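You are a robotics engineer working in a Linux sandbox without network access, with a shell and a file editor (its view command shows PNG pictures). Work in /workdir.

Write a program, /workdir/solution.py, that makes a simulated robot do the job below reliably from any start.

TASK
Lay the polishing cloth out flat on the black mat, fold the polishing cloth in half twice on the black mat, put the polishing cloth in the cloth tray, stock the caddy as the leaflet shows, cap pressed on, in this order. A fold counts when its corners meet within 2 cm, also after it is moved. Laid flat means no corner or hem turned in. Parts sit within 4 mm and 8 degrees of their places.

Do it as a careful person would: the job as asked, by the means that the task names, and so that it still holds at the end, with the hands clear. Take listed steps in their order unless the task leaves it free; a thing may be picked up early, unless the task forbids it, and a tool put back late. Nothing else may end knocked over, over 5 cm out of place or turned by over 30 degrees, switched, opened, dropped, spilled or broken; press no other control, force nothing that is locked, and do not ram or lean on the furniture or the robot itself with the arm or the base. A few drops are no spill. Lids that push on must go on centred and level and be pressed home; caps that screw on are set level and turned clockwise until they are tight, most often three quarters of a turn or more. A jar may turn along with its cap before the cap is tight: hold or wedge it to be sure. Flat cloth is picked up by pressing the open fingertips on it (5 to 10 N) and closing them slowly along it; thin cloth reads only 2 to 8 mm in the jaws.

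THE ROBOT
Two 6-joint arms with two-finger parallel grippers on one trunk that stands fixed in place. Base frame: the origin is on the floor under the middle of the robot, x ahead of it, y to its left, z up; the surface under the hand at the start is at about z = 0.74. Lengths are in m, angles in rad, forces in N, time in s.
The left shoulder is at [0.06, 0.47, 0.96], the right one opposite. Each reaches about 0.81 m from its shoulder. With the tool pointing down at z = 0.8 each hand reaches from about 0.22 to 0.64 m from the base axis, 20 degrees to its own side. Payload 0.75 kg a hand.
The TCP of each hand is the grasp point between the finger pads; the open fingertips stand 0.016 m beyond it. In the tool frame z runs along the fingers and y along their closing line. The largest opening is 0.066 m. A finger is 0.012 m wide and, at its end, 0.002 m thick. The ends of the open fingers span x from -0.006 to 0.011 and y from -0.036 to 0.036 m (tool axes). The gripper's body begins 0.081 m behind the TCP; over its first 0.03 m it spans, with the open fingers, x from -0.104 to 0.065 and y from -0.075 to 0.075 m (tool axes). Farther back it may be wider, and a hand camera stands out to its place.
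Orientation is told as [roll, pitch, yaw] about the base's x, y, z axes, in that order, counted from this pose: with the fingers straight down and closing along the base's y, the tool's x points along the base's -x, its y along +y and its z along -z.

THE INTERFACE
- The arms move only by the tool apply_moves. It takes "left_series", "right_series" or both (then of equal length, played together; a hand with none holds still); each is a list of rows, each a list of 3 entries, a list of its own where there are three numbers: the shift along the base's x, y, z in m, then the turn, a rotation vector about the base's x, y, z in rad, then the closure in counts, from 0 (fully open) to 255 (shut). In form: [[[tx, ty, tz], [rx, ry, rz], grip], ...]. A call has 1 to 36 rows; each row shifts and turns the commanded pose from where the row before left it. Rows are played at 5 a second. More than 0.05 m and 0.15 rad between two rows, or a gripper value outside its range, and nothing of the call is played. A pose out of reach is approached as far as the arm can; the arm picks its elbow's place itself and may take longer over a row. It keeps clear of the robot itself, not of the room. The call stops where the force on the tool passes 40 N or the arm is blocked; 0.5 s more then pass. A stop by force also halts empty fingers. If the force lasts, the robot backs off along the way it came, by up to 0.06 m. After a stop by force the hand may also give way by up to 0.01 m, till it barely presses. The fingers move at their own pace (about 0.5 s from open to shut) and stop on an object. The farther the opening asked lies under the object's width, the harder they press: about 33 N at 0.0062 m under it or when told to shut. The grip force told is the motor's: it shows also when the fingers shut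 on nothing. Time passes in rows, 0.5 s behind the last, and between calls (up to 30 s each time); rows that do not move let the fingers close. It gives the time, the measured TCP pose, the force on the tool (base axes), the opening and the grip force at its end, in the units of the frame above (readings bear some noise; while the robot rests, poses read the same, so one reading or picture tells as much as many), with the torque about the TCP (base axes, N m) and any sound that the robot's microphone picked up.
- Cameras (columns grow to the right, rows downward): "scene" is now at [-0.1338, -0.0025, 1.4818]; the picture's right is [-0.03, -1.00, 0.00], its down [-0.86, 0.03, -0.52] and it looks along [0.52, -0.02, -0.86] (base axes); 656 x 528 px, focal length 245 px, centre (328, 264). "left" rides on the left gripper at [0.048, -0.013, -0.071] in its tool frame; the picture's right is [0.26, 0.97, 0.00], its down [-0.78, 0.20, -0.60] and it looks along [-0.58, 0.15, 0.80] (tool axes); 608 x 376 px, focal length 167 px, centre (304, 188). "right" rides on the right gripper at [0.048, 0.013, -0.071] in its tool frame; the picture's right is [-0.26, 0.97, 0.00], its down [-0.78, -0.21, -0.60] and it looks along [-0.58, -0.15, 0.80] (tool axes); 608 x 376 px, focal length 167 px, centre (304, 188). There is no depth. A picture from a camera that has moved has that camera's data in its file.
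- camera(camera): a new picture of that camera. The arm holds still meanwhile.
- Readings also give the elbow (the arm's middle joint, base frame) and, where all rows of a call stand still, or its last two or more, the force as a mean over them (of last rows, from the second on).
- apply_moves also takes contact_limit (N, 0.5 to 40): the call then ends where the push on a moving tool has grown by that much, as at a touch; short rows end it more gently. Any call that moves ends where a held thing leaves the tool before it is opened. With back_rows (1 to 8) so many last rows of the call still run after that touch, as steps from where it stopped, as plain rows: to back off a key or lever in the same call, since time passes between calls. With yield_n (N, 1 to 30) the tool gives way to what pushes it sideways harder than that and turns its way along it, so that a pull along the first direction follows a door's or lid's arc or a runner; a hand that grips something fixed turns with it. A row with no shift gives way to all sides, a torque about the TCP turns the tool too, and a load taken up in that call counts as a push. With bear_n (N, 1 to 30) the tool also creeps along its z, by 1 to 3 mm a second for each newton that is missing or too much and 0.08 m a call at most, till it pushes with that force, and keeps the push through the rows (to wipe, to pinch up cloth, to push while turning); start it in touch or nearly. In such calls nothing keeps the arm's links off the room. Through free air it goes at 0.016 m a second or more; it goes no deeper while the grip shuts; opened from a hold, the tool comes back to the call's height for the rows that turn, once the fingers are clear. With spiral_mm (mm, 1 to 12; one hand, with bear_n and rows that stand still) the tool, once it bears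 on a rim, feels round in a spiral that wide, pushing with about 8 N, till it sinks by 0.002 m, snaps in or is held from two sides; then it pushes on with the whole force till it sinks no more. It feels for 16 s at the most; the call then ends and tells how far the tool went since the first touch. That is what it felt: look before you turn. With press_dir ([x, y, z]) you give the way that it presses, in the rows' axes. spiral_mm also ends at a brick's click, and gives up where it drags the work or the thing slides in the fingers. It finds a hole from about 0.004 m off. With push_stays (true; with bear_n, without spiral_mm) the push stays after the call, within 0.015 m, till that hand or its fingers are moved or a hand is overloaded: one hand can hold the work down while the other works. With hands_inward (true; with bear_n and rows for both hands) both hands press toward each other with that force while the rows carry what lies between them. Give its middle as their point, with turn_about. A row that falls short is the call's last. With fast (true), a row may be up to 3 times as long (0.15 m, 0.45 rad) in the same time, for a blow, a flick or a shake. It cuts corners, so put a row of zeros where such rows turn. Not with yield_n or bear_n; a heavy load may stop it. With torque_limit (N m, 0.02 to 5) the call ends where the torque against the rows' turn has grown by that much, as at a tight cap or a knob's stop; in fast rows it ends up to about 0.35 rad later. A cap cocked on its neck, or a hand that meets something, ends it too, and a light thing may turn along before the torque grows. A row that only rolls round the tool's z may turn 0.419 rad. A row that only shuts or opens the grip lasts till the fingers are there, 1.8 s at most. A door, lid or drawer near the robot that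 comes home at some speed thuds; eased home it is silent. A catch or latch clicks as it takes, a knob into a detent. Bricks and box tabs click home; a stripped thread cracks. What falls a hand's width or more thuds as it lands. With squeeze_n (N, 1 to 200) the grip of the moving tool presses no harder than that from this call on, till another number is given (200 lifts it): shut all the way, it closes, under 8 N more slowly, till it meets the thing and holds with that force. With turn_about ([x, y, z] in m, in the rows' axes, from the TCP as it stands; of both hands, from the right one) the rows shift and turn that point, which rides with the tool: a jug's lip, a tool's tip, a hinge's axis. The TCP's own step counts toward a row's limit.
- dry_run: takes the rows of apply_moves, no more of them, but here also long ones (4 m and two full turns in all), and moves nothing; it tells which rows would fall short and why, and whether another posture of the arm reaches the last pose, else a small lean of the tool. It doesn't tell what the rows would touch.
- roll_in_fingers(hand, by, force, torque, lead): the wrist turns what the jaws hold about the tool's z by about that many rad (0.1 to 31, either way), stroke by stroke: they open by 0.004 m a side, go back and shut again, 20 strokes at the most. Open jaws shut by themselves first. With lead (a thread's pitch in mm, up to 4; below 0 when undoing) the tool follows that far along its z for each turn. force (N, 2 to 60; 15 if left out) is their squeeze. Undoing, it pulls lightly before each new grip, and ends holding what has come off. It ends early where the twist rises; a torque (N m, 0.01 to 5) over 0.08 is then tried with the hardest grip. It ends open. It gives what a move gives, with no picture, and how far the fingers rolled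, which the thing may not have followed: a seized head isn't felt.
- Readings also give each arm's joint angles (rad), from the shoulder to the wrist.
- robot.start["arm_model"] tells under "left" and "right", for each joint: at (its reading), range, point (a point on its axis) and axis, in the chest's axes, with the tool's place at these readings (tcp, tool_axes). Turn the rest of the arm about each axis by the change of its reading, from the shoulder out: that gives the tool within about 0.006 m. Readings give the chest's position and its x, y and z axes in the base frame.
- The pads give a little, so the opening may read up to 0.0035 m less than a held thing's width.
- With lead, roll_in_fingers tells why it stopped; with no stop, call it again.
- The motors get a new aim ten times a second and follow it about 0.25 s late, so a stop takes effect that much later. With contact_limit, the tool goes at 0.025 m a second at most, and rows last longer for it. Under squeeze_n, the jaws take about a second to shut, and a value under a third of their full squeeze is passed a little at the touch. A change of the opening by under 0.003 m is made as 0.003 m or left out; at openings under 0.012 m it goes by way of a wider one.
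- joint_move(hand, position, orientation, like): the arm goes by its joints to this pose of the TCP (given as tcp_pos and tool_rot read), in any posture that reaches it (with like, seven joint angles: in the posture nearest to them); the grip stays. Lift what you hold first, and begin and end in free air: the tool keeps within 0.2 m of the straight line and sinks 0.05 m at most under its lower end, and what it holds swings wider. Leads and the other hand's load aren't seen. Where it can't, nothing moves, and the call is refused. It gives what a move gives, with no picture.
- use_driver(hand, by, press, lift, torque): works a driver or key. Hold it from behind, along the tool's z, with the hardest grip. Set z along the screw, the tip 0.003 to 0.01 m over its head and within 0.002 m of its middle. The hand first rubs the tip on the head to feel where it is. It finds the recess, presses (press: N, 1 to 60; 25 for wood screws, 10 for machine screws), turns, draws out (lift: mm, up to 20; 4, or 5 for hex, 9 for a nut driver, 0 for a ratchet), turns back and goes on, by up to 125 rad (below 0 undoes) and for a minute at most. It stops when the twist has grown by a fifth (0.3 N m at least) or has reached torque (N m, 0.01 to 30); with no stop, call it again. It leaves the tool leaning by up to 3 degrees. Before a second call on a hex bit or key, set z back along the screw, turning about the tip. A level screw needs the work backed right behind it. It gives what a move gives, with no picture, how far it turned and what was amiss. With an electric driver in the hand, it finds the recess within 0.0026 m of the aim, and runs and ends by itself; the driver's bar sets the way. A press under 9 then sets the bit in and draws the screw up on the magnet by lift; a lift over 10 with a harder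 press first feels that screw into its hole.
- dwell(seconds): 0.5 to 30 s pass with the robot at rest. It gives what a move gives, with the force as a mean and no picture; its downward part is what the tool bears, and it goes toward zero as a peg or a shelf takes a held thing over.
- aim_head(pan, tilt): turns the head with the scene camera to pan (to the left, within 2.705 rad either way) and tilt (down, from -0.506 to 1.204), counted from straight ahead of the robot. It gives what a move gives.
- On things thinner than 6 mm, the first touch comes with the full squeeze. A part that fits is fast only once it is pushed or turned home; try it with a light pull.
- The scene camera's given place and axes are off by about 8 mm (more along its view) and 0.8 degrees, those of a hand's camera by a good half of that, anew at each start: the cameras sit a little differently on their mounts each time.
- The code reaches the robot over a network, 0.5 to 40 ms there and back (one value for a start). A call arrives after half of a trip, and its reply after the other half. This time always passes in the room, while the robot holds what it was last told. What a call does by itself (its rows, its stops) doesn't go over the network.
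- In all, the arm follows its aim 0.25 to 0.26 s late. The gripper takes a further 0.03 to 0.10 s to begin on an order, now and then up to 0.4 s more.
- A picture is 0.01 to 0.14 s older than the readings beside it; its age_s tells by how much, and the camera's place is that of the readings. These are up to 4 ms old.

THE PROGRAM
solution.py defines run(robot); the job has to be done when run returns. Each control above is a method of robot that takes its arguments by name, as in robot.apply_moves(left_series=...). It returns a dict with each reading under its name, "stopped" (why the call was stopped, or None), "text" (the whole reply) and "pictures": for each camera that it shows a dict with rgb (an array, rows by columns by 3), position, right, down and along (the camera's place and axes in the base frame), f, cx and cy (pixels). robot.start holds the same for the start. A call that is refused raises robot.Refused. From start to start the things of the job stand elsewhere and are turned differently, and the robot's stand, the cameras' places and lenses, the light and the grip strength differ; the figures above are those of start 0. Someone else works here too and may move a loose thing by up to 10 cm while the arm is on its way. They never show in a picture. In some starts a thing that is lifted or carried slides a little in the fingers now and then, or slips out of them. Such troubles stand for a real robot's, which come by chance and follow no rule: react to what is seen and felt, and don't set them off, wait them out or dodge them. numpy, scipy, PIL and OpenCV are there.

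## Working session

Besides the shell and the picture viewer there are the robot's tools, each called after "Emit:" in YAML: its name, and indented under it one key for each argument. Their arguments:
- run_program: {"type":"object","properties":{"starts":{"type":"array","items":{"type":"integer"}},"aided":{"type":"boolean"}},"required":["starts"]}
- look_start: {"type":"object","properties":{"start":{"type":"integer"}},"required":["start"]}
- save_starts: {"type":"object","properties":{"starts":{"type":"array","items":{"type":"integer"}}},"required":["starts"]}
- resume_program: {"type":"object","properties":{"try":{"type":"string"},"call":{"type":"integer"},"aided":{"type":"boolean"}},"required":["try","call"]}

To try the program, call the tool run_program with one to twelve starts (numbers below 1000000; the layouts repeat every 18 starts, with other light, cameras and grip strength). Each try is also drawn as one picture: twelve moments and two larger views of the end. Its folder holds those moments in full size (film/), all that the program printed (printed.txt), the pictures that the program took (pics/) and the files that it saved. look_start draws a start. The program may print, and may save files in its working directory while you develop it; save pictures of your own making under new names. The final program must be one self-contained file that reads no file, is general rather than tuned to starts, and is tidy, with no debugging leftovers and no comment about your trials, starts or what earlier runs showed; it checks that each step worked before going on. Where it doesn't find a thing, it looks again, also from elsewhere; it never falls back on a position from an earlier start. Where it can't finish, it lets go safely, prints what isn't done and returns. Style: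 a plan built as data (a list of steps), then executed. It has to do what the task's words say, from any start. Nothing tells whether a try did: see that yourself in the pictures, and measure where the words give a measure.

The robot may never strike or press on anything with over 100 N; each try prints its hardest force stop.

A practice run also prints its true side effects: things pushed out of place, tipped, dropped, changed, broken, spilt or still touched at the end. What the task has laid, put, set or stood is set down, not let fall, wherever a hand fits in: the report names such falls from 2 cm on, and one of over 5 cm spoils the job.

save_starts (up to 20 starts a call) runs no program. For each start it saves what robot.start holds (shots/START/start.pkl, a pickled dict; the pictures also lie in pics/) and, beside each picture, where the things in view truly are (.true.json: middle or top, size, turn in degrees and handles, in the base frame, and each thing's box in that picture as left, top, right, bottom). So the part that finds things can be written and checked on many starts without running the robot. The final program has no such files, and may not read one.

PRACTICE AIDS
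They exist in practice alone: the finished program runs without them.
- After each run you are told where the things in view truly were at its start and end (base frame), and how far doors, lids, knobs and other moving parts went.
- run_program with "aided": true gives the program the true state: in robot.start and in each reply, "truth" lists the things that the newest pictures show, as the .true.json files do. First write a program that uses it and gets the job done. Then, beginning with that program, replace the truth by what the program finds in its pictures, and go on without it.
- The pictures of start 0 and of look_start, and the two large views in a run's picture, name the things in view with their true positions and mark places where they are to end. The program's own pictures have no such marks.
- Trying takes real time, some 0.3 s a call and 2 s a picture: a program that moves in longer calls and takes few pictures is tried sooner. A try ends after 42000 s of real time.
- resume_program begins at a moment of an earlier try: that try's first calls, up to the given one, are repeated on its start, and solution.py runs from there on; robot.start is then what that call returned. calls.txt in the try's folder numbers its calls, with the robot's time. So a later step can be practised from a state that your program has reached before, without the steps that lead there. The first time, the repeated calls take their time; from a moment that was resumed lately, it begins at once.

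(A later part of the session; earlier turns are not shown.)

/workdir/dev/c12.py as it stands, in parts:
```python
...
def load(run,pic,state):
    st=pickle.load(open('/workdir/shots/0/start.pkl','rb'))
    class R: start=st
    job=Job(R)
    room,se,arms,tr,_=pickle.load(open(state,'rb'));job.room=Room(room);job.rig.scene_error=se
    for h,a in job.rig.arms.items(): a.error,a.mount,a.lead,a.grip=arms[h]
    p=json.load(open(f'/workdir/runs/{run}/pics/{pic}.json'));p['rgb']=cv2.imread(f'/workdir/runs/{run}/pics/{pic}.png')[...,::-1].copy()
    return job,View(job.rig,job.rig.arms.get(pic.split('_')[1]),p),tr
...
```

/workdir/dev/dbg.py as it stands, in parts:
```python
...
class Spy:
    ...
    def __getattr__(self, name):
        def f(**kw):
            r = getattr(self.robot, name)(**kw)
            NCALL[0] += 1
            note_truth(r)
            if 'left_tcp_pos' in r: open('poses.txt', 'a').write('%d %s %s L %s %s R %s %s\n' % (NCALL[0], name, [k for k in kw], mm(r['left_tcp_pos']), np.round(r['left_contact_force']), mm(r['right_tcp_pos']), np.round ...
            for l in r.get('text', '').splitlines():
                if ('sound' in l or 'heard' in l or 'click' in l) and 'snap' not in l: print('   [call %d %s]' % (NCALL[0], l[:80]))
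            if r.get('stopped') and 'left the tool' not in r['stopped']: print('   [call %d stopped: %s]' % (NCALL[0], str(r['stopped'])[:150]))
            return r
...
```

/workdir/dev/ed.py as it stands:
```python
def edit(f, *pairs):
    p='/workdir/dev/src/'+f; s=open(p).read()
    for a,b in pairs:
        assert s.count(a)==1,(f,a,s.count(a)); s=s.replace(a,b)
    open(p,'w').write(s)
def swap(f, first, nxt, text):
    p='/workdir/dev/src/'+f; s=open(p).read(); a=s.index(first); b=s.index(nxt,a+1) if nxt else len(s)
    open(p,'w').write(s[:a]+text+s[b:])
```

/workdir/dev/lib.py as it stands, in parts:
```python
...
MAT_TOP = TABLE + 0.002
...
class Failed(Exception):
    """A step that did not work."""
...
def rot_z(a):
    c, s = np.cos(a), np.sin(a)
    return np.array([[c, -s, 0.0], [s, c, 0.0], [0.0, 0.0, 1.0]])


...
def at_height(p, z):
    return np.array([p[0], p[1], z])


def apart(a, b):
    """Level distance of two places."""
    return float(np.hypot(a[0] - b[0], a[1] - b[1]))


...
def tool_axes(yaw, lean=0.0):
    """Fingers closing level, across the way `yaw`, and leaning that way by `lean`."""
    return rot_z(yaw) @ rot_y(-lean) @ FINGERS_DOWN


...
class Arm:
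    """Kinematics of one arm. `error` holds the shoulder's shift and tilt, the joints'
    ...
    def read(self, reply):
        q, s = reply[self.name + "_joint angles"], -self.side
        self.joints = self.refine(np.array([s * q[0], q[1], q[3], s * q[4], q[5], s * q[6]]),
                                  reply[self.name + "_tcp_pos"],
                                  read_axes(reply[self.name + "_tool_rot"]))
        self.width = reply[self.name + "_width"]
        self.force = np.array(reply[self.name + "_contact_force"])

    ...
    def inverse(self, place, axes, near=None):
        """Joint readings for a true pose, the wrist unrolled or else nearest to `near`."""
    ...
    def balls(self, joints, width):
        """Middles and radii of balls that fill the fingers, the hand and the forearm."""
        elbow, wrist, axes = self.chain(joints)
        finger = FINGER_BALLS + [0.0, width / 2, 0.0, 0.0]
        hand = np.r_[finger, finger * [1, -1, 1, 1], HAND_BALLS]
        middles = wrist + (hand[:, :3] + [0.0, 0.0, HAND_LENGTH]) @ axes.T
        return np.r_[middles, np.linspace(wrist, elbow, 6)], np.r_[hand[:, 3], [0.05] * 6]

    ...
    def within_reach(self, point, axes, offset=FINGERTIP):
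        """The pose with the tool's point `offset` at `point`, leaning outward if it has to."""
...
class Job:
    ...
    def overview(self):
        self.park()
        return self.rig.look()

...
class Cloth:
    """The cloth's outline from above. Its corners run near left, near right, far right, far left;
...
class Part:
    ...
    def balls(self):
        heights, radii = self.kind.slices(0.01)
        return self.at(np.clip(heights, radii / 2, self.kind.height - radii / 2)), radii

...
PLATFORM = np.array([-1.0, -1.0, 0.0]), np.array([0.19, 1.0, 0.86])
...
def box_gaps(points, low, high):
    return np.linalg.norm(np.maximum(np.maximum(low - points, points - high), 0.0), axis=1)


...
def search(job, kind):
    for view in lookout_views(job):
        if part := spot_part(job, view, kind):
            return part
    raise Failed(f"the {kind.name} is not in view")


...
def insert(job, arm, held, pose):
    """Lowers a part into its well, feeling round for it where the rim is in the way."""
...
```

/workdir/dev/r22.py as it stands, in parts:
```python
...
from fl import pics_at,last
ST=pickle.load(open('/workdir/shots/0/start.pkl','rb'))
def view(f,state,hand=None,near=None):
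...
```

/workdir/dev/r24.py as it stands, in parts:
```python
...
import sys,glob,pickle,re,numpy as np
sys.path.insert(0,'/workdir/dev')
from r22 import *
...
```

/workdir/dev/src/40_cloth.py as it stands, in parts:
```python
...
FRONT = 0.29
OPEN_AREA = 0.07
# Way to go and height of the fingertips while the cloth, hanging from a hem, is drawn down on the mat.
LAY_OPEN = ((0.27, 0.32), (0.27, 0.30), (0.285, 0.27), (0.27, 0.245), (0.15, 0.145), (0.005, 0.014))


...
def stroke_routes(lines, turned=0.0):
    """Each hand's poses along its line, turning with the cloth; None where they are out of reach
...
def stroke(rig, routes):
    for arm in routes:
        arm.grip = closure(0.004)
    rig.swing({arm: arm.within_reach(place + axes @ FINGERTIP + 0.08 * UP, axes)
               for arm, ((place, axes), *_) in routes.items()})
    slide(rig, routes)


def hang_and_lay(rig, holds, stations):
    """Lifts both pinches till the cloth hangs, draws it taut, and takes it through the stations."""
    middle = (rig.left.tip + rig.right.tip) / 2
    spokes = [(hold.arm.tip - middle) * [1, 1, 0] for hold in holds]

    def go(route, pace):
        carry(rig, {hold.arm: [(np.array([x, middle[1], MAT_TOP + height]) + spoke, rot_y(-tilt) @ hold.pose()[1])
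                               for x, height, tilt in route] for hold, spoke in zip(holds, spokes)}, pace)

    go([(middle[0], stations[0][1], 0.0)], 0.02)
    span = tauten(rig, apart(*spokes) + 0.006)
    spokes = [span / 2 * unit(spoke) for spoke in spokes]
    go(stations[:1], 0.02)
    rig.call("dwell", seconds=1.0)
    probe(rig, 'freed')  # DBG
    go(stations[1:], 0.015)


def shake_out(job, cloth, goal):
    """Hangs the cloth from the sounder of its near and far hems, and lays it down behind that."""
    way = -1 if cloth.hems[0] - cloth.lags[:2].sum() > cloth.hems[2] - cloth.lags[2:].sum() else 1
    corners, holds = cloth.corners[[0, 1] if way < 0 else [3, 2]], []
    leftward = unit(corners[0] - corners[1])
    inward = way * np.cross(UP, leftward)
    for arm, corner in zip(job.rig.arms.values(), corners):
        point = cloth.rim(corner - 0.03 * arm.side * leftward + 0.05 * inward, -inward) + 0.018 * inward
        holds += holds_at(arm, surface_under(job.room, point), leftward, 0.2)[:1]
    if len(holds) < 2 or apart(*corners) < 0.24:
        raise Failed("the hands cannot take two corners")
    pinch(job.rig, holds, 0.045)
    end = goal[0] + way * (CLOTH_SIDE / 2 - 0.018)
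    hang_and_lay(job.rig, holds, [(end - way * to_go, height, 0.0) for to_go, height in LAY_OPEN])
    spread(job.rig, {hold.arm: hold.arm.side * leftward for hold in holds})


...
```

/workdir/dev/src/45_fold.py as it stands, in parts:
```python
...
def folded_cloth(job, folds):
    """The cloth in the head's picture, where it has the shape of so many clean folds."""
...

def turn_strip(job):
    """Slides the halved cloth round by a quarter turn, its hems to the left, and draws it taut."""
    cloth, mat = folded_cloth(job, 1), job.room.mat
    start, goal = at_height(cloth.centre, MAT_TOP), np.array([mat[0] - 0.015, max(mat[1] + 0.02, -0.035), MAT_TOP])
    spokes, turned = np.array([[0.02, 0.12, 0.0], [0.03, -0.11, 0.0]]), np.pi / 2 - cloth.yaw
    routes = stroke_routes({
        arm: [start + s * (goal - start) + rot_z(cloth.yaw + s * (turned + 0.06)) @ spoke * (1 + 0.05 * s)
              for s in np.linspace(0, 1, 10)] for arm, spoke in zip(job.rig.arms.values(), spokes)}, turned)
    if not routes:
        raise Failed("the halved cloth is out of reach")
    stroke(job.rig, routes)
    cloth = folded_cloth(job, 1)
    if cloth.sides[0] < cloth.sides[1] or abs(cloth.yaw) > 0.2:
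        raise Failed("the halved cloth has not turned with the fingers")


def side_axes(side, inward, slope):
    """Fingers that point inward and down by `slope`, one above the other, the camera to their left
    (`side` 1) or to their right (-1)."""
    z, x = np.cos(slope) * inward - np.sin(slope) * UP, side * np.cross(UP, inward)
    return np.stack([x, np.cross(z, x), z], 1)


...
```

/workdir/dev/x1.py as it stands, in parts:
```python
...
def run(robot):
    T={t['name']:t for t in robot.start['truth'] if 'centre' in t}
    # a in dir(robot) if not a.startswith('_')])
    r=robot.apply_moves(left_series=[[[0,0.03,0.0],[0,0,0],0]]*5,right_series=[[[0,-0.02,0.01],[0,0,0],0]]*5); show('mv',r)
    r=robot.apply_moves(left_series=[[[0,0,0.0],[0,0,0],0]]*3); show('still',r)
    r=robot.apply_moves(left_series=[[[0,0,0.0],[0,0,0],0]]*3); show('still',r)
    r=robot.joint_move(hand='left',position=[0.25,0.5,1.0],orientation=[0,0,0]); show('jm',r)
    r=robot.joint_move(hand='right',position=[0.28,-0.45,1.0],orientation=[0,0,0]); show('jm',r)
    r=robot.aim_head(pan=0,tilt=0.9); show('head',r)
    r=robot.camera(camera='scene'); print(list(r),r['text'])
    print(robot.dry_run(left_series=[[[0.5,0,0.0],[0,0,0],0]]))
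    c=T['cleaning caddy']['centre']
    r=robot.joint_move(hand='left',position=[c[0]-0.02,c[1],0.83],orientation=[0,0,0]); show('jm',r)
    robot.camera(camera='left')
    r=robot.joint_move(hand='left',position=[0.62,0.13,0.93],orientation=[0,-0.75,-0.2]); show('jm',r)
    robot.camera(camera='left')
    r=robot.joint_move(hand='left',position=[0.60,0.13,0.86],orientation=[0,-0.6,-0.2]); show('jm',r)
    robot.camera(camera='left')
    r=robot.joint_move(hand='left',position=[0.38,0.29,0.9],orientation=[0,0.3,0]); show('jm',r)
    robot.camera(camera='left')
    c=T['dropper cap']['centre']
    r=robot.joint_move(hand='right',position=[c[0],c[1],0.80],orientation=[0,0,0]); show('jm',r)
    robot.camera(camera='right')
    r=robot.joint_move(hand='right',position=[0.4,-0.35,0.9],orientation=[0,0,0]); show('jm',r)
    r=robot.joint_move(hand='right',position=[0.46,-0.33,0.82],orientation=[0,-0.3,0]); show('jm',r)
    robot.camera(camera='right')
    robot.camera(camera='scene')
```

View /workdir/runs/165_start633/film.png

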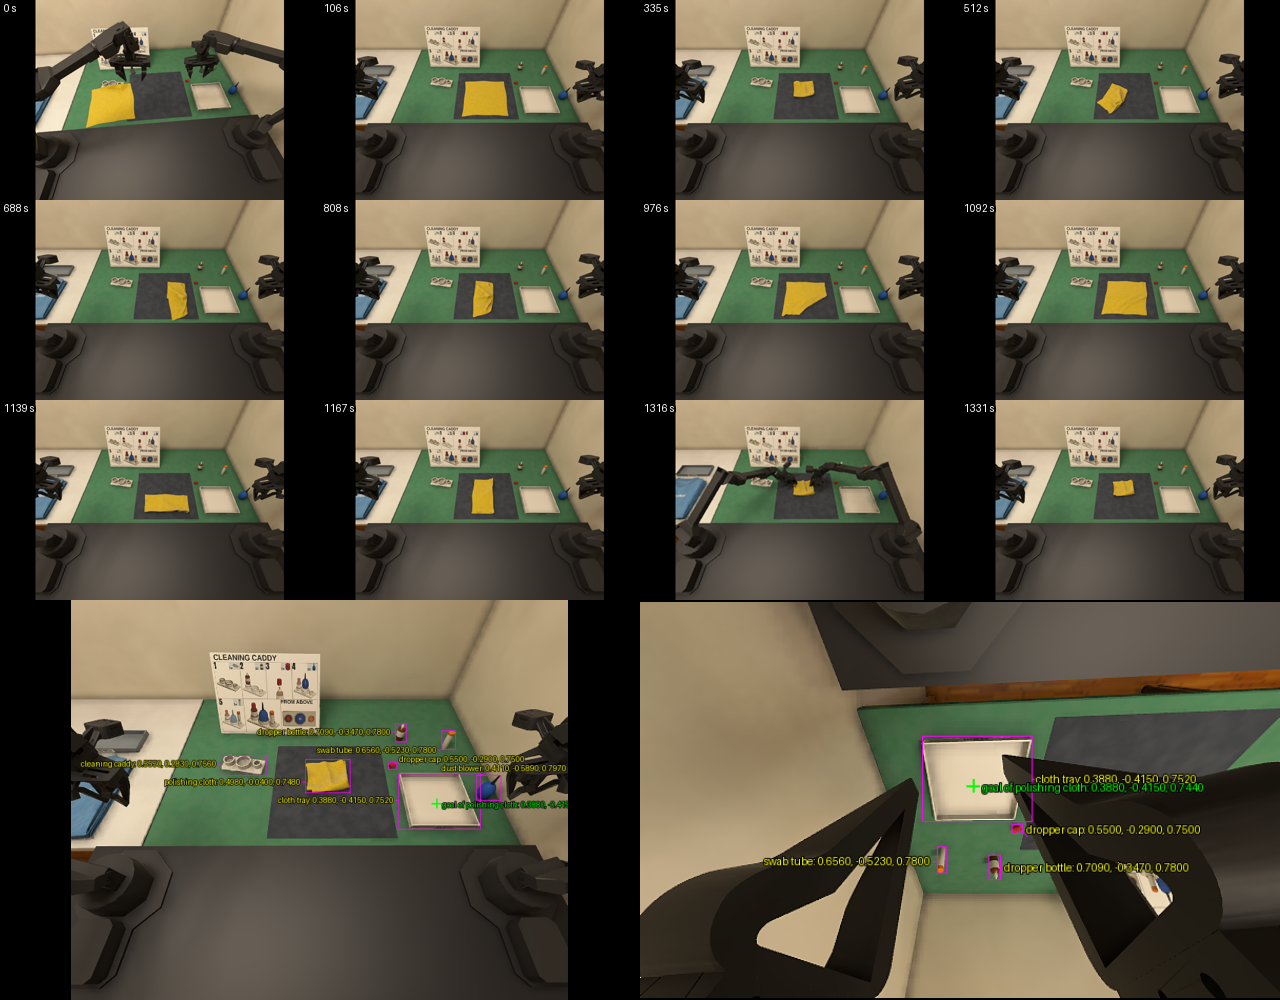

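```bash
cd /workdir; grep -E "^(15[6-9]) " runs/147_start344/poses.txt | cut -c1-200; grep -E "^(21[7-9]|220) " runs/153_start542/poses.txt | cut -c1-200
cat > dev/r25.py <<'EOF'
import pickle, sys, glob, re
sys.path.insert(0,'/workdir/dev')
from lib import *
np.set_printoptions(precision=3, suppress=True)
st = pickle.load(open('/workdir/shots/0/start.pkl','rb'))
L = Arm('left', st)
def gaps(pose):
    q = L.inverse(*pose); m, r = L.balls(q, 0.004); g = box_gaps(m, *PLATFORM) - r
    return '%4.0f (ball %d) q %s' % (g.min()*1e3, g.argmin(), q)
for p in ([0.288,-0.162],[0.30,-0.163],[0.272,-0.183],[0.252,-0.077],[0.27,0.1]):
    for yaw in (0,1.3,-1.3):
        try: print(p, yaw, gaps(L.within_reach(np.r_[p,0.744], tool_axes(yaw))))
        except Failed as e: print(p,yaw,e)
# all stroke ends of the left hand with y < -0.1
rows=[]
for f in glob.glob('/workdir/runs/1[4-6]*/poses.txt'):
    pr = open(f.replace('poses','printed')).read()
    for l in open(f):
        if 'bear_n' in l and 'left_series' in l:
            n=int(l.split()[0]); x,y,z = map(int, re.search(r'L \[(-?\d+), (-?\d+), (-?\d+)\]', l).groups())
            if y<-100 and x<400: rows.append((x,y,f.split('/')[3],n, ('call %d stopped'%n in pr) or ('call %d stopped'%(n+1) in pr)))
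for r in sorted(rows): print(r)
EOF
python3 dev/r25.py | head -120; grep -n "def tool_axes" -A6 dev/src/00_base.py
```

```text
218 joint_move ['hand', 'position', 'orientation', 'like'] L [373, 100, 883] [-1. -1. -0.] R [194, -438, 1031] [1. 1. 1.]
219 apply_moves ['left_series'] L [511, 75, 782] [ 4. -3.  2.] R [194, -438, 1031] [-0.  0.  0.]
[0.288, -0.162] 0   16 (ball 13) q [-1.219  1.183  0.638 -0.003  0.93  -1.218]
[0.288, -0.162] 1.3    8 (ball 10) q [-1.221  1.16   0.691 -0.002  0.901 -2.52 ]
[0.288, -0.162] -1.3    7 (ball 11) q [-1.225  1.159  0.693  0.     0.87   0.075]
[0.3, -0.163] 0   26 (ball 13) q [-1.203  1.182  0.649 -0.003  0.89  -1.201]
[0.3, -0.163] 1.3   19 (ball 10) q [-1.205  1.16   0.7   -0.002  0.862 -2.504]
[0.3, -0.163] -1.3   17 (ball 11) q [-1.209  1.159  0.702  0.     0.831  0.091]
[0.272, -0.183] 0   -1 (ball 13) q [-1.251  1.177  0.678 -0.004  0.806 -1.249]
[0.272, -0.183] 1.3   -9 (ball 10) q [-1.254  1.158  0.724 -0.002  0.78  -2.552]
[0.272, -0.183] -1.3  -10 (ball 11) q [-1.257  1.19   0.649  0.     0.823  0.043]
[0.252, -0.077] 0   -8 (ball 13) q [-1.227  1.09   0.773  0.     1.279 -1.227]
[0.252, -0.077] 1.3  -13 (ball 10) q [-1.23   1.067  0.818  0.     1.256 -2.53 ]
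[0.252, -0.077] -1.3  -13 (ball 11) q [-1.234  1.103  0.746  0.     1.293  0.066]
[0.27, 0.1] 0   10 (ball 13) q [-1.047  0.597  1.773  0.     0.772 -1.047]
[0.27, 0.1] 1.3    5 (ball 10) q [-1.049  0.587  1.792  0.     0.762 -2.349]
[0.27, 0.1] -1.3    5 (ball 11) q [-1.056  0.601  1.765  0.     0.776  0.244]
(254, -187, '165_start634', 88, False)
(254, -185, '158_start598', 92, False)
(256, -205, '158_start606', 68, False)
(256, -189, '164_start616', 93, False)
(259, -194, '158_start605', 69, False)
(262, -160, '158_start607', 92, False)
(263, -182, '158_start600', 59, False)
(263, -179, '164_start613', 59, False)
(264, -175, '165_start631', 61, False)
(265, -198, '164_start623', 73, False)
(265, -186, '158_start603', 67, False)
(265, -154, '164_start625', 92, False)
(266, -182, '157_start546', 62, False)
(266, -172, '157_start547', 63, False)
(267, -178, '158_start601', 65, False)
(267, -174, '165_start637', 64, False)
(268, -181, '165_start633', 59, False)
(268, -170, '157_start548', 72, False)
(269, -201, '157_start560', 67, False)
(270, -181, '165_start636', 60, True)
(271, -179, '164_start615', 59, False)
(271, -176, '158_start602', 70, False)
(272, -202, '157_start578', 70, False)
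(272, -181, '158_start604', 66, False)
(272, -180, '158_start597', 59, False)
(273, -181, '164_start622', 71, False)
(273, -176, '157_start558', 66, False)
(273, -170, '164_start610', 69, False)
(274, -195, '164_start614', 67, False)
(274, -177, '164_start612', 67, False)
(274, -176, '165_start638', 70, False)
(274, -152, '158_start604', 81, False)
(276, -183, '157_start550', 65, False)
(278, -180, '158_start599', 70, False)
(278, -154, '164_start622', 82, False)
(279, -188, '165_start636', 411, False)
(279, -180, '157_start594', 64, False)
(279, -170, '164_start609', 65, False)
(280, -184, '165_start636', 475, False)
(282, -197, '157_start596', 68, False)
(282, -185, '165_start636', 249, False)
(282, -182, '165_start636', 355, False)
(282, -181, '165_start636', 556, False)
(282, -174, '158_start608', 67, False)
(283, -187, '165_start636', 303, False)
(283, -184, '165_start636', 220, False)
(283, -184, '165_start636', 329, False)
(283, -182, '157_start578', 107, False)
(283, -163, '157_start550', 76, False)
(283, -160, '164_start629', 107, False)
(284, -186, '165_start636', 162, False)
(284, -186, '165_start636', 498, False)
(284, -185, '165_start636', 191, False)
(284, -183, '165_start636', 435, False)
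(284, -178, '157_start576', 63, False)
(284, -157, '164_start616', 134, False)
(285, -188, '165_start636', 380, False)
(285, -184, '165_start636', 526, False)
(285, -164, '165_start634', 315, False)
(286, -188, '165_start636', 276, False)
(286, -186, '164_start629', 66, False)
(286, -186, '165_start636', 137, False)
(286, -184, '164_start622', 117, False)
(286, -163, '164_start616', 123, False)
(286, -149, '157_start576', 106, False)
(287, -159, '164_start613', 81, False)
(288, -190, '157_start560', 93, False)
(288, -184, '157_start557', 68, False)
(288, -183, '164_start611', 64, False)
(288, -182, '165_start633', 448, False)
(288, -160, '165_start633', 342, True)
(289, -183, '158_start599', 83, False)
(289, -160, '158_start604', 107, False)
(290, -177, '165_start637', 538, False)
(290, -176, '165_start637', 430, False)
(290, -175, '165_start637', 321, False)
(291, -182, '165_start633', 567, False)
(291, -179, '165_start637', 409, False)
(291, -177, '165_start637', 268, False)
(291, -175, '165_start637', 295, False)
(291, -175, '165_start637', 377, False)
(291, -174, '165_start637', 247, False)
(292, -177, '165_start637', 459, False)
(292, -176, '165_start637', 193, False)
(292, -175, '165_start633', 525, False)
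(292, -175, '165_start637', 481, False)
(292, -141, '164_start625', 119, False)
(293, -182, '165_start633', 398, False)
(293, -179, '165_start637', 509, False)
(293, -174, '165_start631', 221, False)
(293, -172, '165_start638', 645, False)
(293, -158, '158_start601', 102, False)
(293, -156, '164_start612', 104, False)
(293, -150, '164_start609', 103, False)
(294, -178, '165_start637', 168, False)
(294, -178, '165_start637', 218, False)
(294, -176, '165_start637', 140, False)
(294, -168, '158_start598', 132, False)
(295, -178, '165_start633', 500, False)
(295, -166, '157_start557', 91, False)
(295, -163, '164_start611', 93, False)
(295, -159, '157_start594', 85, False)
(296, -178, '165_start637', 350, False)
(296, -177, '165_start633', 475, False)
(296, -168, '165_start638', 617, False)
80:def tool_axes(yaw, lean=0.0):
81-    """Fingers closing level, across the way `yaw`, and leaning that way by `lean`."""
82-    return rot_z(yaw) @ rot_y(-lean) @ FINGERS_DOWN
83-
84-grep: runs/147_start344/poses.txt: No such file or directory
```

```bash
cd /workdir/dev; python3 - <<'EOF'
import pickle
st=pickle.load(open('/workdir/shots/0/start.pkl','rb')); print(st['arm_model']['left']['range'])
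EOF
cat > /tmp/e.py <<'EOF'
from ed import *
swap('45_fold.py', 'def turn_strip(job):', 'def side_axes', '''def turn_strip(job):
    """Turns the halved cloth's hems to the left."""
    cloth = folded_cloth(job, 1)
    swivel(job, cloth, cloth.yaw, np.pi / 2)
    cloth = folded_cloth(job, 1)
    if cloth.sides[0] < cloth.sides[1] or abs(cloth.yaw) > 0.2:
        raise Failed("the halved cloth has not turned with the fingers")


''')
edit('40_cloth.py',
 ('def hang_and_lay(', '''def swivel(job, cloth, before, after):
    """Slides a halved cloth round, from one heading of its hems to another, and draws it taut."""
    mat, turned = job.room.mat, after - before
    start, goal = at_height(cloth.centre, MAT_TOP), np.array([mat[0] - 0.015, max(mat[1] + 0.02, -0.035), MAT_TOP])
    spokes = np.array([[0.02, 0.12, 0.0], [0.03, -0.11, 0.0]])
    routes = stroke_routes({
        arm: [start + s * (goal - start) + rot_z(before + s * 1.04 * turned) @ spoke * (1 + 0.05 * s)
              for s in np.linspace(0, 1, 10)] for arm, spoke in zip(job.rig.arms.values(), spokes)}, turned)
    if not routes:
        raise Failed("the halved cloth is out of reach")
    stroke(job.rig, routes)


def hang_and_lay('''),
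 ('''    way = -1 if cloth.hems[0]''', '''    if cloth.sides[1] < CORNER_SPAN < cloth.sides[0]:
        swivel(job, cloth, cloth.yaw + np.pi / 2, 0.0)
        cloth = Cloth(job.overview(), job.room)
    way = -1 if cloth.hems[0]'''),
 ('apart(*corners) < 0.24', 'apart(*corners) < CORNER_SPAN'),
 ('OPEN_AREA = 0.07\n', 'OPEN_AREA = 0.07\nHALVED_AREA = 0.05\nCORNER_SPAN = 0.24\n'),
 ('''    way = -1 if cloth.hems[0] - cloth.lags[:2].sum() > cloth.hems[2] - cloth.lags[2:].sum() else 1
''', '''    near_is_sounder = cloth.hems[0] - cloth.lags[:2].sum() > cloth.hems[2] - cloth.lags[2:].sum()
    way = -1 if near_is_sounder and cloth.area > HALVED_AREA else 1
'''),
 ('''"""Hangs the cloth from the sounder of its near and far hems, and lays it down behind that."""''',
  '''"""Hangs the cloth from the sounder of its near and far hems, and lays it down behind that.
    A halved cloth is taken by its hems, which are turned to the far side first."""'''))
EOF
PYTHONPATH=. python3 /tmp/e.py; cat src/65_caddy.py src/50_things.py
```

```text
[[-3.05433, 3.05433], [-1.81514, 1.22173], [0.0, 0.0], [0.03491, 3.10669], [-3.05433, 3.05433], [-1.8326, 2.19911], [-3.05433, 3.05433]]


# ---------------------------------------------------------------- the caddy in the way

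# Where the left hand comes down at the end of the second fold: the far left corner of that room.
FOLDING_ROOM = np.array([0.585, 0.185])
# High enough for a drooping end to clear the mat's edge.
CADDY_LIFT = 0.032


def move_caddy(job, shift):
    """Lifts the measured caddy by its middle well and sets it down aside."""
    rig, arm = job.rig, job.rig.left
    well = job.caddy.seat(BLOWER).at(0.004)
    outward = arm.outward(well)
    axes = tool_axes(outward + wrap(2 * (job.caddy.yaw - outward)) / 2)
    lifted = [well + CADDY_LIFT * UP, well + shift + CADDY_LIFT * UP]
    for point in lifted:
        _, axes = arm.within_reach(point, axes)
    arm.grip = 0
    seen, score = fit_caddy(job.look_from(arm, tip_pose(lifted[0], axes)), job.caddy, job.stocked, BLOWER)
    note('hover %.2f' % score, mm(seen.middle - job.caddy.middle))  # DBG
    if score < 0.3 or apart(seen.middle, job.caddy.middle) > 0.008:
        raise Failed("the caddy is not where it was")
    if job.caddy_home is None:
        job.caddy_home = job.caddy.middle
    hover(rig, arm, tip_pose(well, axes), 0.022)
    haul(rig, arm, [tip_pose(well, axes)], 0.008)
    rig.stand({arm: [255] * 8}, squeeze_n=FULL_SQUEEZE)
    try:
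        if arm.width < 1.7 * WELLS[BLOWER][1]:
            raise Failed("the caddy is not in the fingers")
        for point in lifted:
            haul(rig, arm, [tip_pose(point, axes)], 0.012)
        haul(rig, arm, [tip_pose(well + shift - 0.001 * UP, axes)], 0.005)
    finally:
        job.caddy = Caddy(job.caddy.middle + at_height(arm.tip - well, 0.0), job.caddy.yaw)
        let_go(rig, arm)


def stands_on_cloth(view, caddy):
    """The cloth runs up to a stretch of the plate's edge, and does not lie over it."""
    points, ways, owners = caddy_edges()
    edge, inward = (column[owners == "plate"] @ rot_z(caddy.yaw).T for column in (points, ways))
    inside, outside = (is_yellow(colours_at(view.rgb, view.pixels(caddy.middle + edge + step)))
                       for step in (0.005 * inward, -0.006 * inward - 0.008 * UP))
    return outside.sum() >= 4 and inside.sum() < outside.sum() / 4


def free_cloth(job):
    """Takes the caddy off the cloth, where it stands on it."""
    for _ in range(3):
        view = job.overview()
        rough = rough_caddy(view, job.room)
        if rough is None or not stands_on_cloth(view, rough):
            return
        away = rough.middle - Cloth(view, job.room).middle
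        if not stands_on_cloth(measure_caddy(job, rough, BLOWER), job.caddy):
            return
        across = heading(job.caddy.yaw + np.pi / 2)
        move_caddy(job, 0.042 * np.sign(across @ away) * across)
    raise Failed("the caddy stands on the cloth")


def in_folding_room(caddy):
    """How far the caddy's wells reach into the room that the left hand needs."""
    rims = np.concatenate([well.foot + well.kind.radius * ROUND for well in caddy.wells()])
    return (FOLDING_ROOM[1] - rims[rims[:, 0] < FOLDING_ROOM[0], 1]).max(initial=0.0)


def make_room(job):
    for _ in range(3):
        rough = rough_caddy(job.overview(), job.room)
        if rough and not in_folding_room(rough):
            return
        measure_caddy(job, rough, BLOWER)
        if not (depth := in_folding_room(job.caddy)):
            return
        move_caddy(job, np.array([0.0, depth + 0.012, 0.0]))
    raise Failed("the caddy is in the way")


def put_caddy_back(job):
    if job.caddy_home is None:
        return
    for _ in range(3):
        measure_caddy(job, rough_caddy(job.overview(), job.room), BLOWER)
        if apart(job.caddy.middle, job.caddy_home) < 0.02:
            return
        move_caddy(job, job.caddy_home - job.caddy.middle)
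    raise Failed("the caddy is not back in its place")
# ---------------------------------------------------------------- the caddy and its parts

def is_blue(c):
    return (c[..., 2] > 1.22 * c[..., 1]) & (c[..., 2] > 1.8 * c[..., 0]) & (c[..., 2] > 28)


def is_red(c):
    return (c[..., 1] < 0.42 * c[..., 0]) & (c[..., 0] > 24)


def is_amber(c):
    return (c[..., 1] > 0.34 * c[..., 0]) & (c[..., 1] < 0.72 * c[..., 0]) & (c[..., 2] < 0.62 * c[..., 1])


def is_brown(c):
    return is_amber(c) & (c[..., 0] > 24) & (c[..., 0] < 128)


def is_orange(c):
    return is_amber(c) & (c[..., 0] > 80)


def is_dark(c):
    return c.max(-1) < 70


@dataclass(frozen=True)
class Kind:
    """A round thing: rows of height, radius and the colour up to the next row; the rows of
    the mark that it is found by; and where and how hard it is gripped."""
    name: str
    profile: tuple
    mark: slice = None
    grip_height: float = 0.0
    squeeze: float = 0.0

    @property
    def height(self):
        return self.profile[-1][0]

    @property
    def radius(self):
        return max(row[1] for row in self.profile)

    def slices(self, step):
        """Heights and radii at even steps."""
        heights = np.linspace(0.0, self.height, int(self.height / step) + 2)
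        return heights, np.interp(heights, *list(zip(*self.profile))[:2])


BOTTLE = Kind("dropper bottle", ((0.0, 0.015, is_brown), (0.016, 0.015, is_pale), (0.047, 0.015, is_brown),
                                 (0.053, 0.0145, is_brown), (0.059, 0.008, is_brown), (0.062, 0.007, is_pale),
                                 (0.080, 0.002, is_pale)), slice(2, 6), 0.042, 12.0)
BLOWER = Kind("dust blower", ((0.0, 0.012, is_blue), (0.008, 0.0195, is_blue), (0.020, 0.0225, is_blue),
                              (0.034, 0.023, is_blue), (0.053, 0.0205, is_blue), (0.065, 0.0135, is_blue),
                              (0.070, 0.007, is_blue), (0.071, 0.0045, is_dark), (0.115, 0.002, is_dark)),
              slice(0, 7), 0.033, 12.0)
TUBE = Kind("swab tube", ((0.0, 0.0105, is_pale), (0.069, 0.0105, is_pale), (0.070, 0.0115, is_orange),
                          (0.081, 0.0115, is_orange)), slice(2, 4), 0.066, 12.0)
CAP = Kind("dropper cap", ((0.0, 0.01, is_red), (0.024, 0.0095, is_red)), slice(0, 2), 0.012, FULL_SQUEEZE)
KINDS = BOTTLE, CAP, BLOWER, TUBE
CAP_SEAT = 0.062
CADDY_SIDES = np.array([0.161, 0.071])
CADDY_PLATE = 0.010
WELL_FLOOR = 0.012
WELL_RIM = 0.032
WELL_WALL = 0.0035
# Place along the caddy and inner radius.
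WELLS = {BOTTLE: (-0.0528, 0.0165), BLOWER: (0.0045, 0.0247), TUBE: (0.0587, 0.0117)}
ROUND = np.array([heading(a) for a in np.linspace(0, 2 * np.pi, 24, endpoint=False)])


@dataclass
class Part:
    """A round thing's place: the middle of its foot, and the way to its top."""
    kind: Kind
    foot: np.ndarray
    axis: np.ndarray

    @classmethod
    def resting(cls, kind, middle, floor, yaw=None):
        """Standing, or lying toward `yaw`, with its mark's middle above `middle`."""
        if yaw is None:
            return cls(kind, at_height(middle, floor), UP)
        height = np.mean([row[0] for row in kind.profile[kind.mark]])
        return cls(kind, at_height(middle, floor + kind.radius) - height * heading(yaw), heading(yaw))

    @property
    def upright(self):
        return self.axis[2] > 0.9

    def at(self, height):
        return self.foot + np.multiply.outer(height, self.axis)

    def spokes(self):
        first = unit(np.cross(self.axis, [1.0, 0.0, 0.0] if self.upright else UP))
        return ROUND @ np.array([first, np.cross(self.axis, first), self.axis])

    def mark_points(self):
        return np.concatenate([self.at(h) + r * self.spokes() for h, r, _ in self.kind.profile[self.kind.mark]])

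    def balls(self):
        heights, radii = self.kind.slices(0.01)
        return self.at(np.clip(heights, radii / 2, self.kind.height - radii / 2)), radii

    def gaps(self, points):
        """How far the points lie from the part."""
        heights, radii = self.kind.slices(0.004)
        along = (points - self.foot) @ self.axis
        out = np.linalg.norm(points - self.at(along), axis=1)
        return np.hypot(along[:, None] - heights, np.maximum(out[:, None] - radii, 0.0)).min(1)

    def likeness(self, view):
        """The share of its visible skin that has the right colour in the picture."""
        rows = self.kind.profile + ((self.kind.height, 0.0, None),)
        spokes, hits, weights = self.spokes(), [], []
        for (h0, r0, colour), (h1, r1, _) in zip(rows, rows[1:]):
            normals = (h1 - h0) * spokes + (r0 - r1) * self.axis
            for share in (0.2, 0.5, 0.8):
                h, r = h0 + share * (h1 - h0), r0 + share * (r1 - r0)
                points = self.at(h) + r * spokes
                facing = normals @ unit(view.place - self.at(h))
                shown = facing > 0.3 * np.linalg.norm(normals[0])
                hits.append(colour(view.colours(points[shown])))
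                weights.append(r * facing[shown])
        return float(np.concatenate(hits) @ np.concatenate(weights) / np.concatenate(weights).sum())


def hollowness(view, cap):
    """Above zero where the cap's foot shows a dark hole, below zero where its top does."""
    way = np.sign(cap.axis @ (view.place - cap.at(CAP.height / 2)))
    end = cap.at(CAP.height * (way > 0))
    middle, ring = (np.median(view.colours(end + radius * cap.spokes())[:, 0]) for radius in (0.002, 0.008))
    return -way * np.log((ring + 3) / (middle + 3))


def nozzle_offset(view, blower):
    """How far the dark root of the blower's nozzle lies from its place on the blue bulb."""
    shifts = np.array([(x, y, 0.0) for x, y in itertools.product(np.arange(-0.014, 0.0145, 0.001), repeat=2)])
    rings = blower.at(0.071) + shifts[:, None, None] + np.multiply.outer([0.002, 0.0035, 0.006, 0.007], ROUND)
    return np.linalg.norm(shifts[np.argmax(is_blue(view.colours(rings)).mean(2) @ [-1, -1, 1, 1])])


def mark_reach(view, blob, colour):
    """How far a coloured blob reaches in the picture toward all sides, finer than a pixel."""
    tint = view.balanced @ ([0.0, -1.1, 1.0] if colour is is_blue else [1.0, -1.25, 0.0])
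    near = cv2.dilate(blob.astype(np.uint8), np.ones((5, 5))) > 0
    pixels = (np.argwhere(near)[:, None, ::-1] + np.mgrid[-1:2, -1:2].reshape(2, -1).T / 3).reshape(-1, 2)
    core = np.argwhere(ndimage.binary_erosion(blob))[:, ::-1]
    return (np.r_[pixels[sample(tint, pixels) > 0.3 * np.median(tint[blob])], core] @ ROUND[:, :2].T).max(0)


def fit_mark(view, reach, placed, guess):
    """Varies the numbers that `placed` turns into a part till its mark covers the blob."""
    def miss(numbers):
        model = (view.pixels(placed(numbers[1:]).mark_points()) @ ROUND[:, :2].T).max(0)
        return np.r_[model + numbers[0] - reach, numbers[0] + 0.5]
    fit = least_squares(miss, np.r_[0.0, guess], loss="cauchy", f_scale=0.7, x_scale="jac", max_nfev=30)
    return placed(fit.x[1:]), float(np.median(np.abs(fit.fun)))


def find_part(view, kind, floor_at, allowed, may_lie=True):
    """The likeliest part of a kind in a picture, standing or lying at an allowed place, or None."""
    mark = kind.profile[kind.mark]
    colour, height, best = mark[0][2], np.mean([row[0] for row in mark]), (0.55, None)
    for blob in blobs(colour(view.balanced), 5)[:25]:
        pixel, guesses = np.argwhere(blob).mean(0)[::-1], []
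        for yaw in [None, *np.arange(0.0, 6.2 * may_lie, np.pi / 6)]:
            floor = floor_at(view.on_level(pixel, TABLE + height))
            middle = view.on_level(pixel, floor + (height if yaw is None else kind.radius))
            if allowed(middle):
                part = Part.resting(kind, middle, floor, yaw)
                area = cv2.contourArea(cv2.convexHull(view.pixels(part.mark_points()).astype(np.float32)))
                if 0.2 < blob.sum() / area < 1.7:
                    guesses.append((part.likeness(view) + 0.1 * part.upright, floor, middle, yaw))
        for _, floor, middle, yaw in sorted(guesses, key=first_item, reverse=True)[:7 if kind is CAP else 2]:
            part, miss = fit_mark(view, mark_reach(view, blob, colour),
                                  lambda n: Part.resting(kind, n, floor, *n[2:]),
                                  middle[:2] if yaw is None else np.r_[middle[:2], yaw])
            miss *= np.linalg.norm(part.foot - view.place) / view.f
            best = max(best, (part.likeness(view) + 0.15 * (part.upright != (kind is CAP and may_lie)) - miss / 0.008, part), key=first_item)
    return best[1]


@dataclass
class Caddy:
    """The middle of the caddy's underside, and the way from the bottle's well to the tube's."""
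    middle: np.ndarray
    yaw: float

    def seat(self, kind):
        """A part in its place."""
        if kind is CAP:
            return Part(CAP, self.seat(BOTTLE).at(CAP_SEAT), UP)
        return Part(kind, self.middle + WELLS[kind][0] * heading(self.yaw) + WELL_FLOOR * UP, UP)

    def wells(self):
        return [Part(Kind("well", ((0.0, inner + WELL_WALL), (WELL_RIM, inner + WELL_WALL))),
                     self.middle + along * heading(self.yaw), UP) for along, inner in WELLS.values()]


def caddy_edges():
    """The plate's outline and the wells' inner rims: points, ways to the bright side, and whose they are."""
    edges = [(np.r_[(way / 2 + s * np.cross(UP, way))[:2] * CADDY_SIDES, CADDY_PLATE], -way, "plate")
             for way in quarters(0.0) for s in np.linspace(-0.45, 0.45, 12)]
    edges += [([along, 0.0, WELL_RIM] + inner * way, way, kind.name) for kind, (along, inner) in WELLS.items() for way in ROUND]
    return [np.array(column) for column in zip(*edges)]


def fit_caddy(view, rough, stocked, wanted):
    """The caddy near a rough place, and how well its edges show. The rim of the wanted part's well counts most."""
    light = np.log(view.balanced[..., 0] + 8.0)
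    points, ways, owners = caddy_edges()

    def in_sight(pose):
        caddy = Caddy(at_height(pose, rough.middle[2]), pose[2])
        ends = caddy.middle + points @ rot_z(caddy.yaw).T
        rays = np.linspace(ends, (ends + view.place) / 2, 16).reshape(-1, 3)
        gaps = np.min([caddy.seat(kind).gaps(rays) for kind in stocked] + [np.ones(len(rays))], 0)
        return (gaps.reshape(16, -1).min(0) > 0.002) & view.shows(view.pixels(ends))

    def best_near(pose, steps, counts, reach, weights):
        poses = pose + np.array(list(itertools.product(*(step * np.arange(-n, n + 1) for step, n in zip(steps, counts)))))
        turns = np.array([rot_z(yaw).T for yaw in poses[:, 2]])
        origins = np.c_[poses[:, :2], np.full(len(poses), rough.middle[2])][:, None]
        bright, dim = (sample(light, view.pixels(origins + (points + side * reach * ways) @ turns)) for side in (1, -1))
        scores = np.tanh((bright - dim) / 0.4) @ weights / max(weights.sum(), 1)
        return scores.max(), poses[scores.argmax()]

    fits = []
    for yaw in (rough.yaw, rough.yaw + np.pi):
        pose = np.r_[rough.middle[:2], yaw]
        for step, count, reach in ((0.004, 6, 0.004), (0.0015, 3, 0.002), (0.0005, 3, 0.0015)):
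            score, pose = best_near(pose, (step, step, 15 * step), (count,) * 3, reach, in_sight(pose))
        caddy = Caddy(at_height(pose, rough.middle[2]), pose[2])
        fits.append((score + 0.5 * (BOTTLE in stocked) * caddy.seat(BOTTLE).likeness(view), score, pose))
    _, score, pose = max(fits, key=first_item)
    _, pose = best_near(pose, (0.00025, 0.00025, 0.0), (6, 6, 0), 0.0012,
                        in_sight(pose) * np.where(owners == wanted.name, 1.0, 0.2))
    return Caddy(at_height(pose, rough.middle[2]), pose[2]), float(score)


def rough_caddy(view, room):
    """The caddy in the head's picture, whichever way round."""
    plan = table_plan(view, room, TABLE + 0.014, 0.002)
    white = ndimage.binary_fill_holes(ndimage.binary_closing(is_pale(plan.balanced) | is_blue(plan.balanced), iterations=3))
    best = (1.0, None)
    for part in blobs(ndimage.binary_opening(white & (plan.places[..., 1] < room.left), iterations=5), 1500):
        middle, yaw, sides = box_around(plan.outline(part))
        miss = np.abs(np.sort(sides)[::-1] - CADDY_SIDES - 0.008).max() / 0.045
        yaw += np.pi / 2 * (sides[1] > sides[0])
        on_mat = room.mat_margin(middle + np.outer([-0.07, 0.07], heading(yaw))).max() > 0
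        best = min(best, (miss, Caddy(at_height(middle, TABLE + 0.001 * on_mat), yaw)), key=first_item)
    return best[1]


def find_leaflet(view, room):
    """The nearest corner and the far left corner of the room that the leaflet takes up."""
    plan = Plan(view, TABLE, (room.mat[0] + 0.15, room.right + 0.02), (room.far - 0.03, room.left), 0.003)
    for part in blobs(ndimage.binary_opening(is_pale(plan.balanced), iterations=3), 600):
        places = plan.places[part]
        if places[:, 0].max() > room.far - 0.07 and np.ptp(places[:, 1]) > 0.2:
            return places.min(0), np.array([room.far, places[:, 1].max(), TABLE + 0.28])
    return np.array([room.far, room.right, TABLE]), np.array([room.far, room.left, TABLE + 0.28])
```

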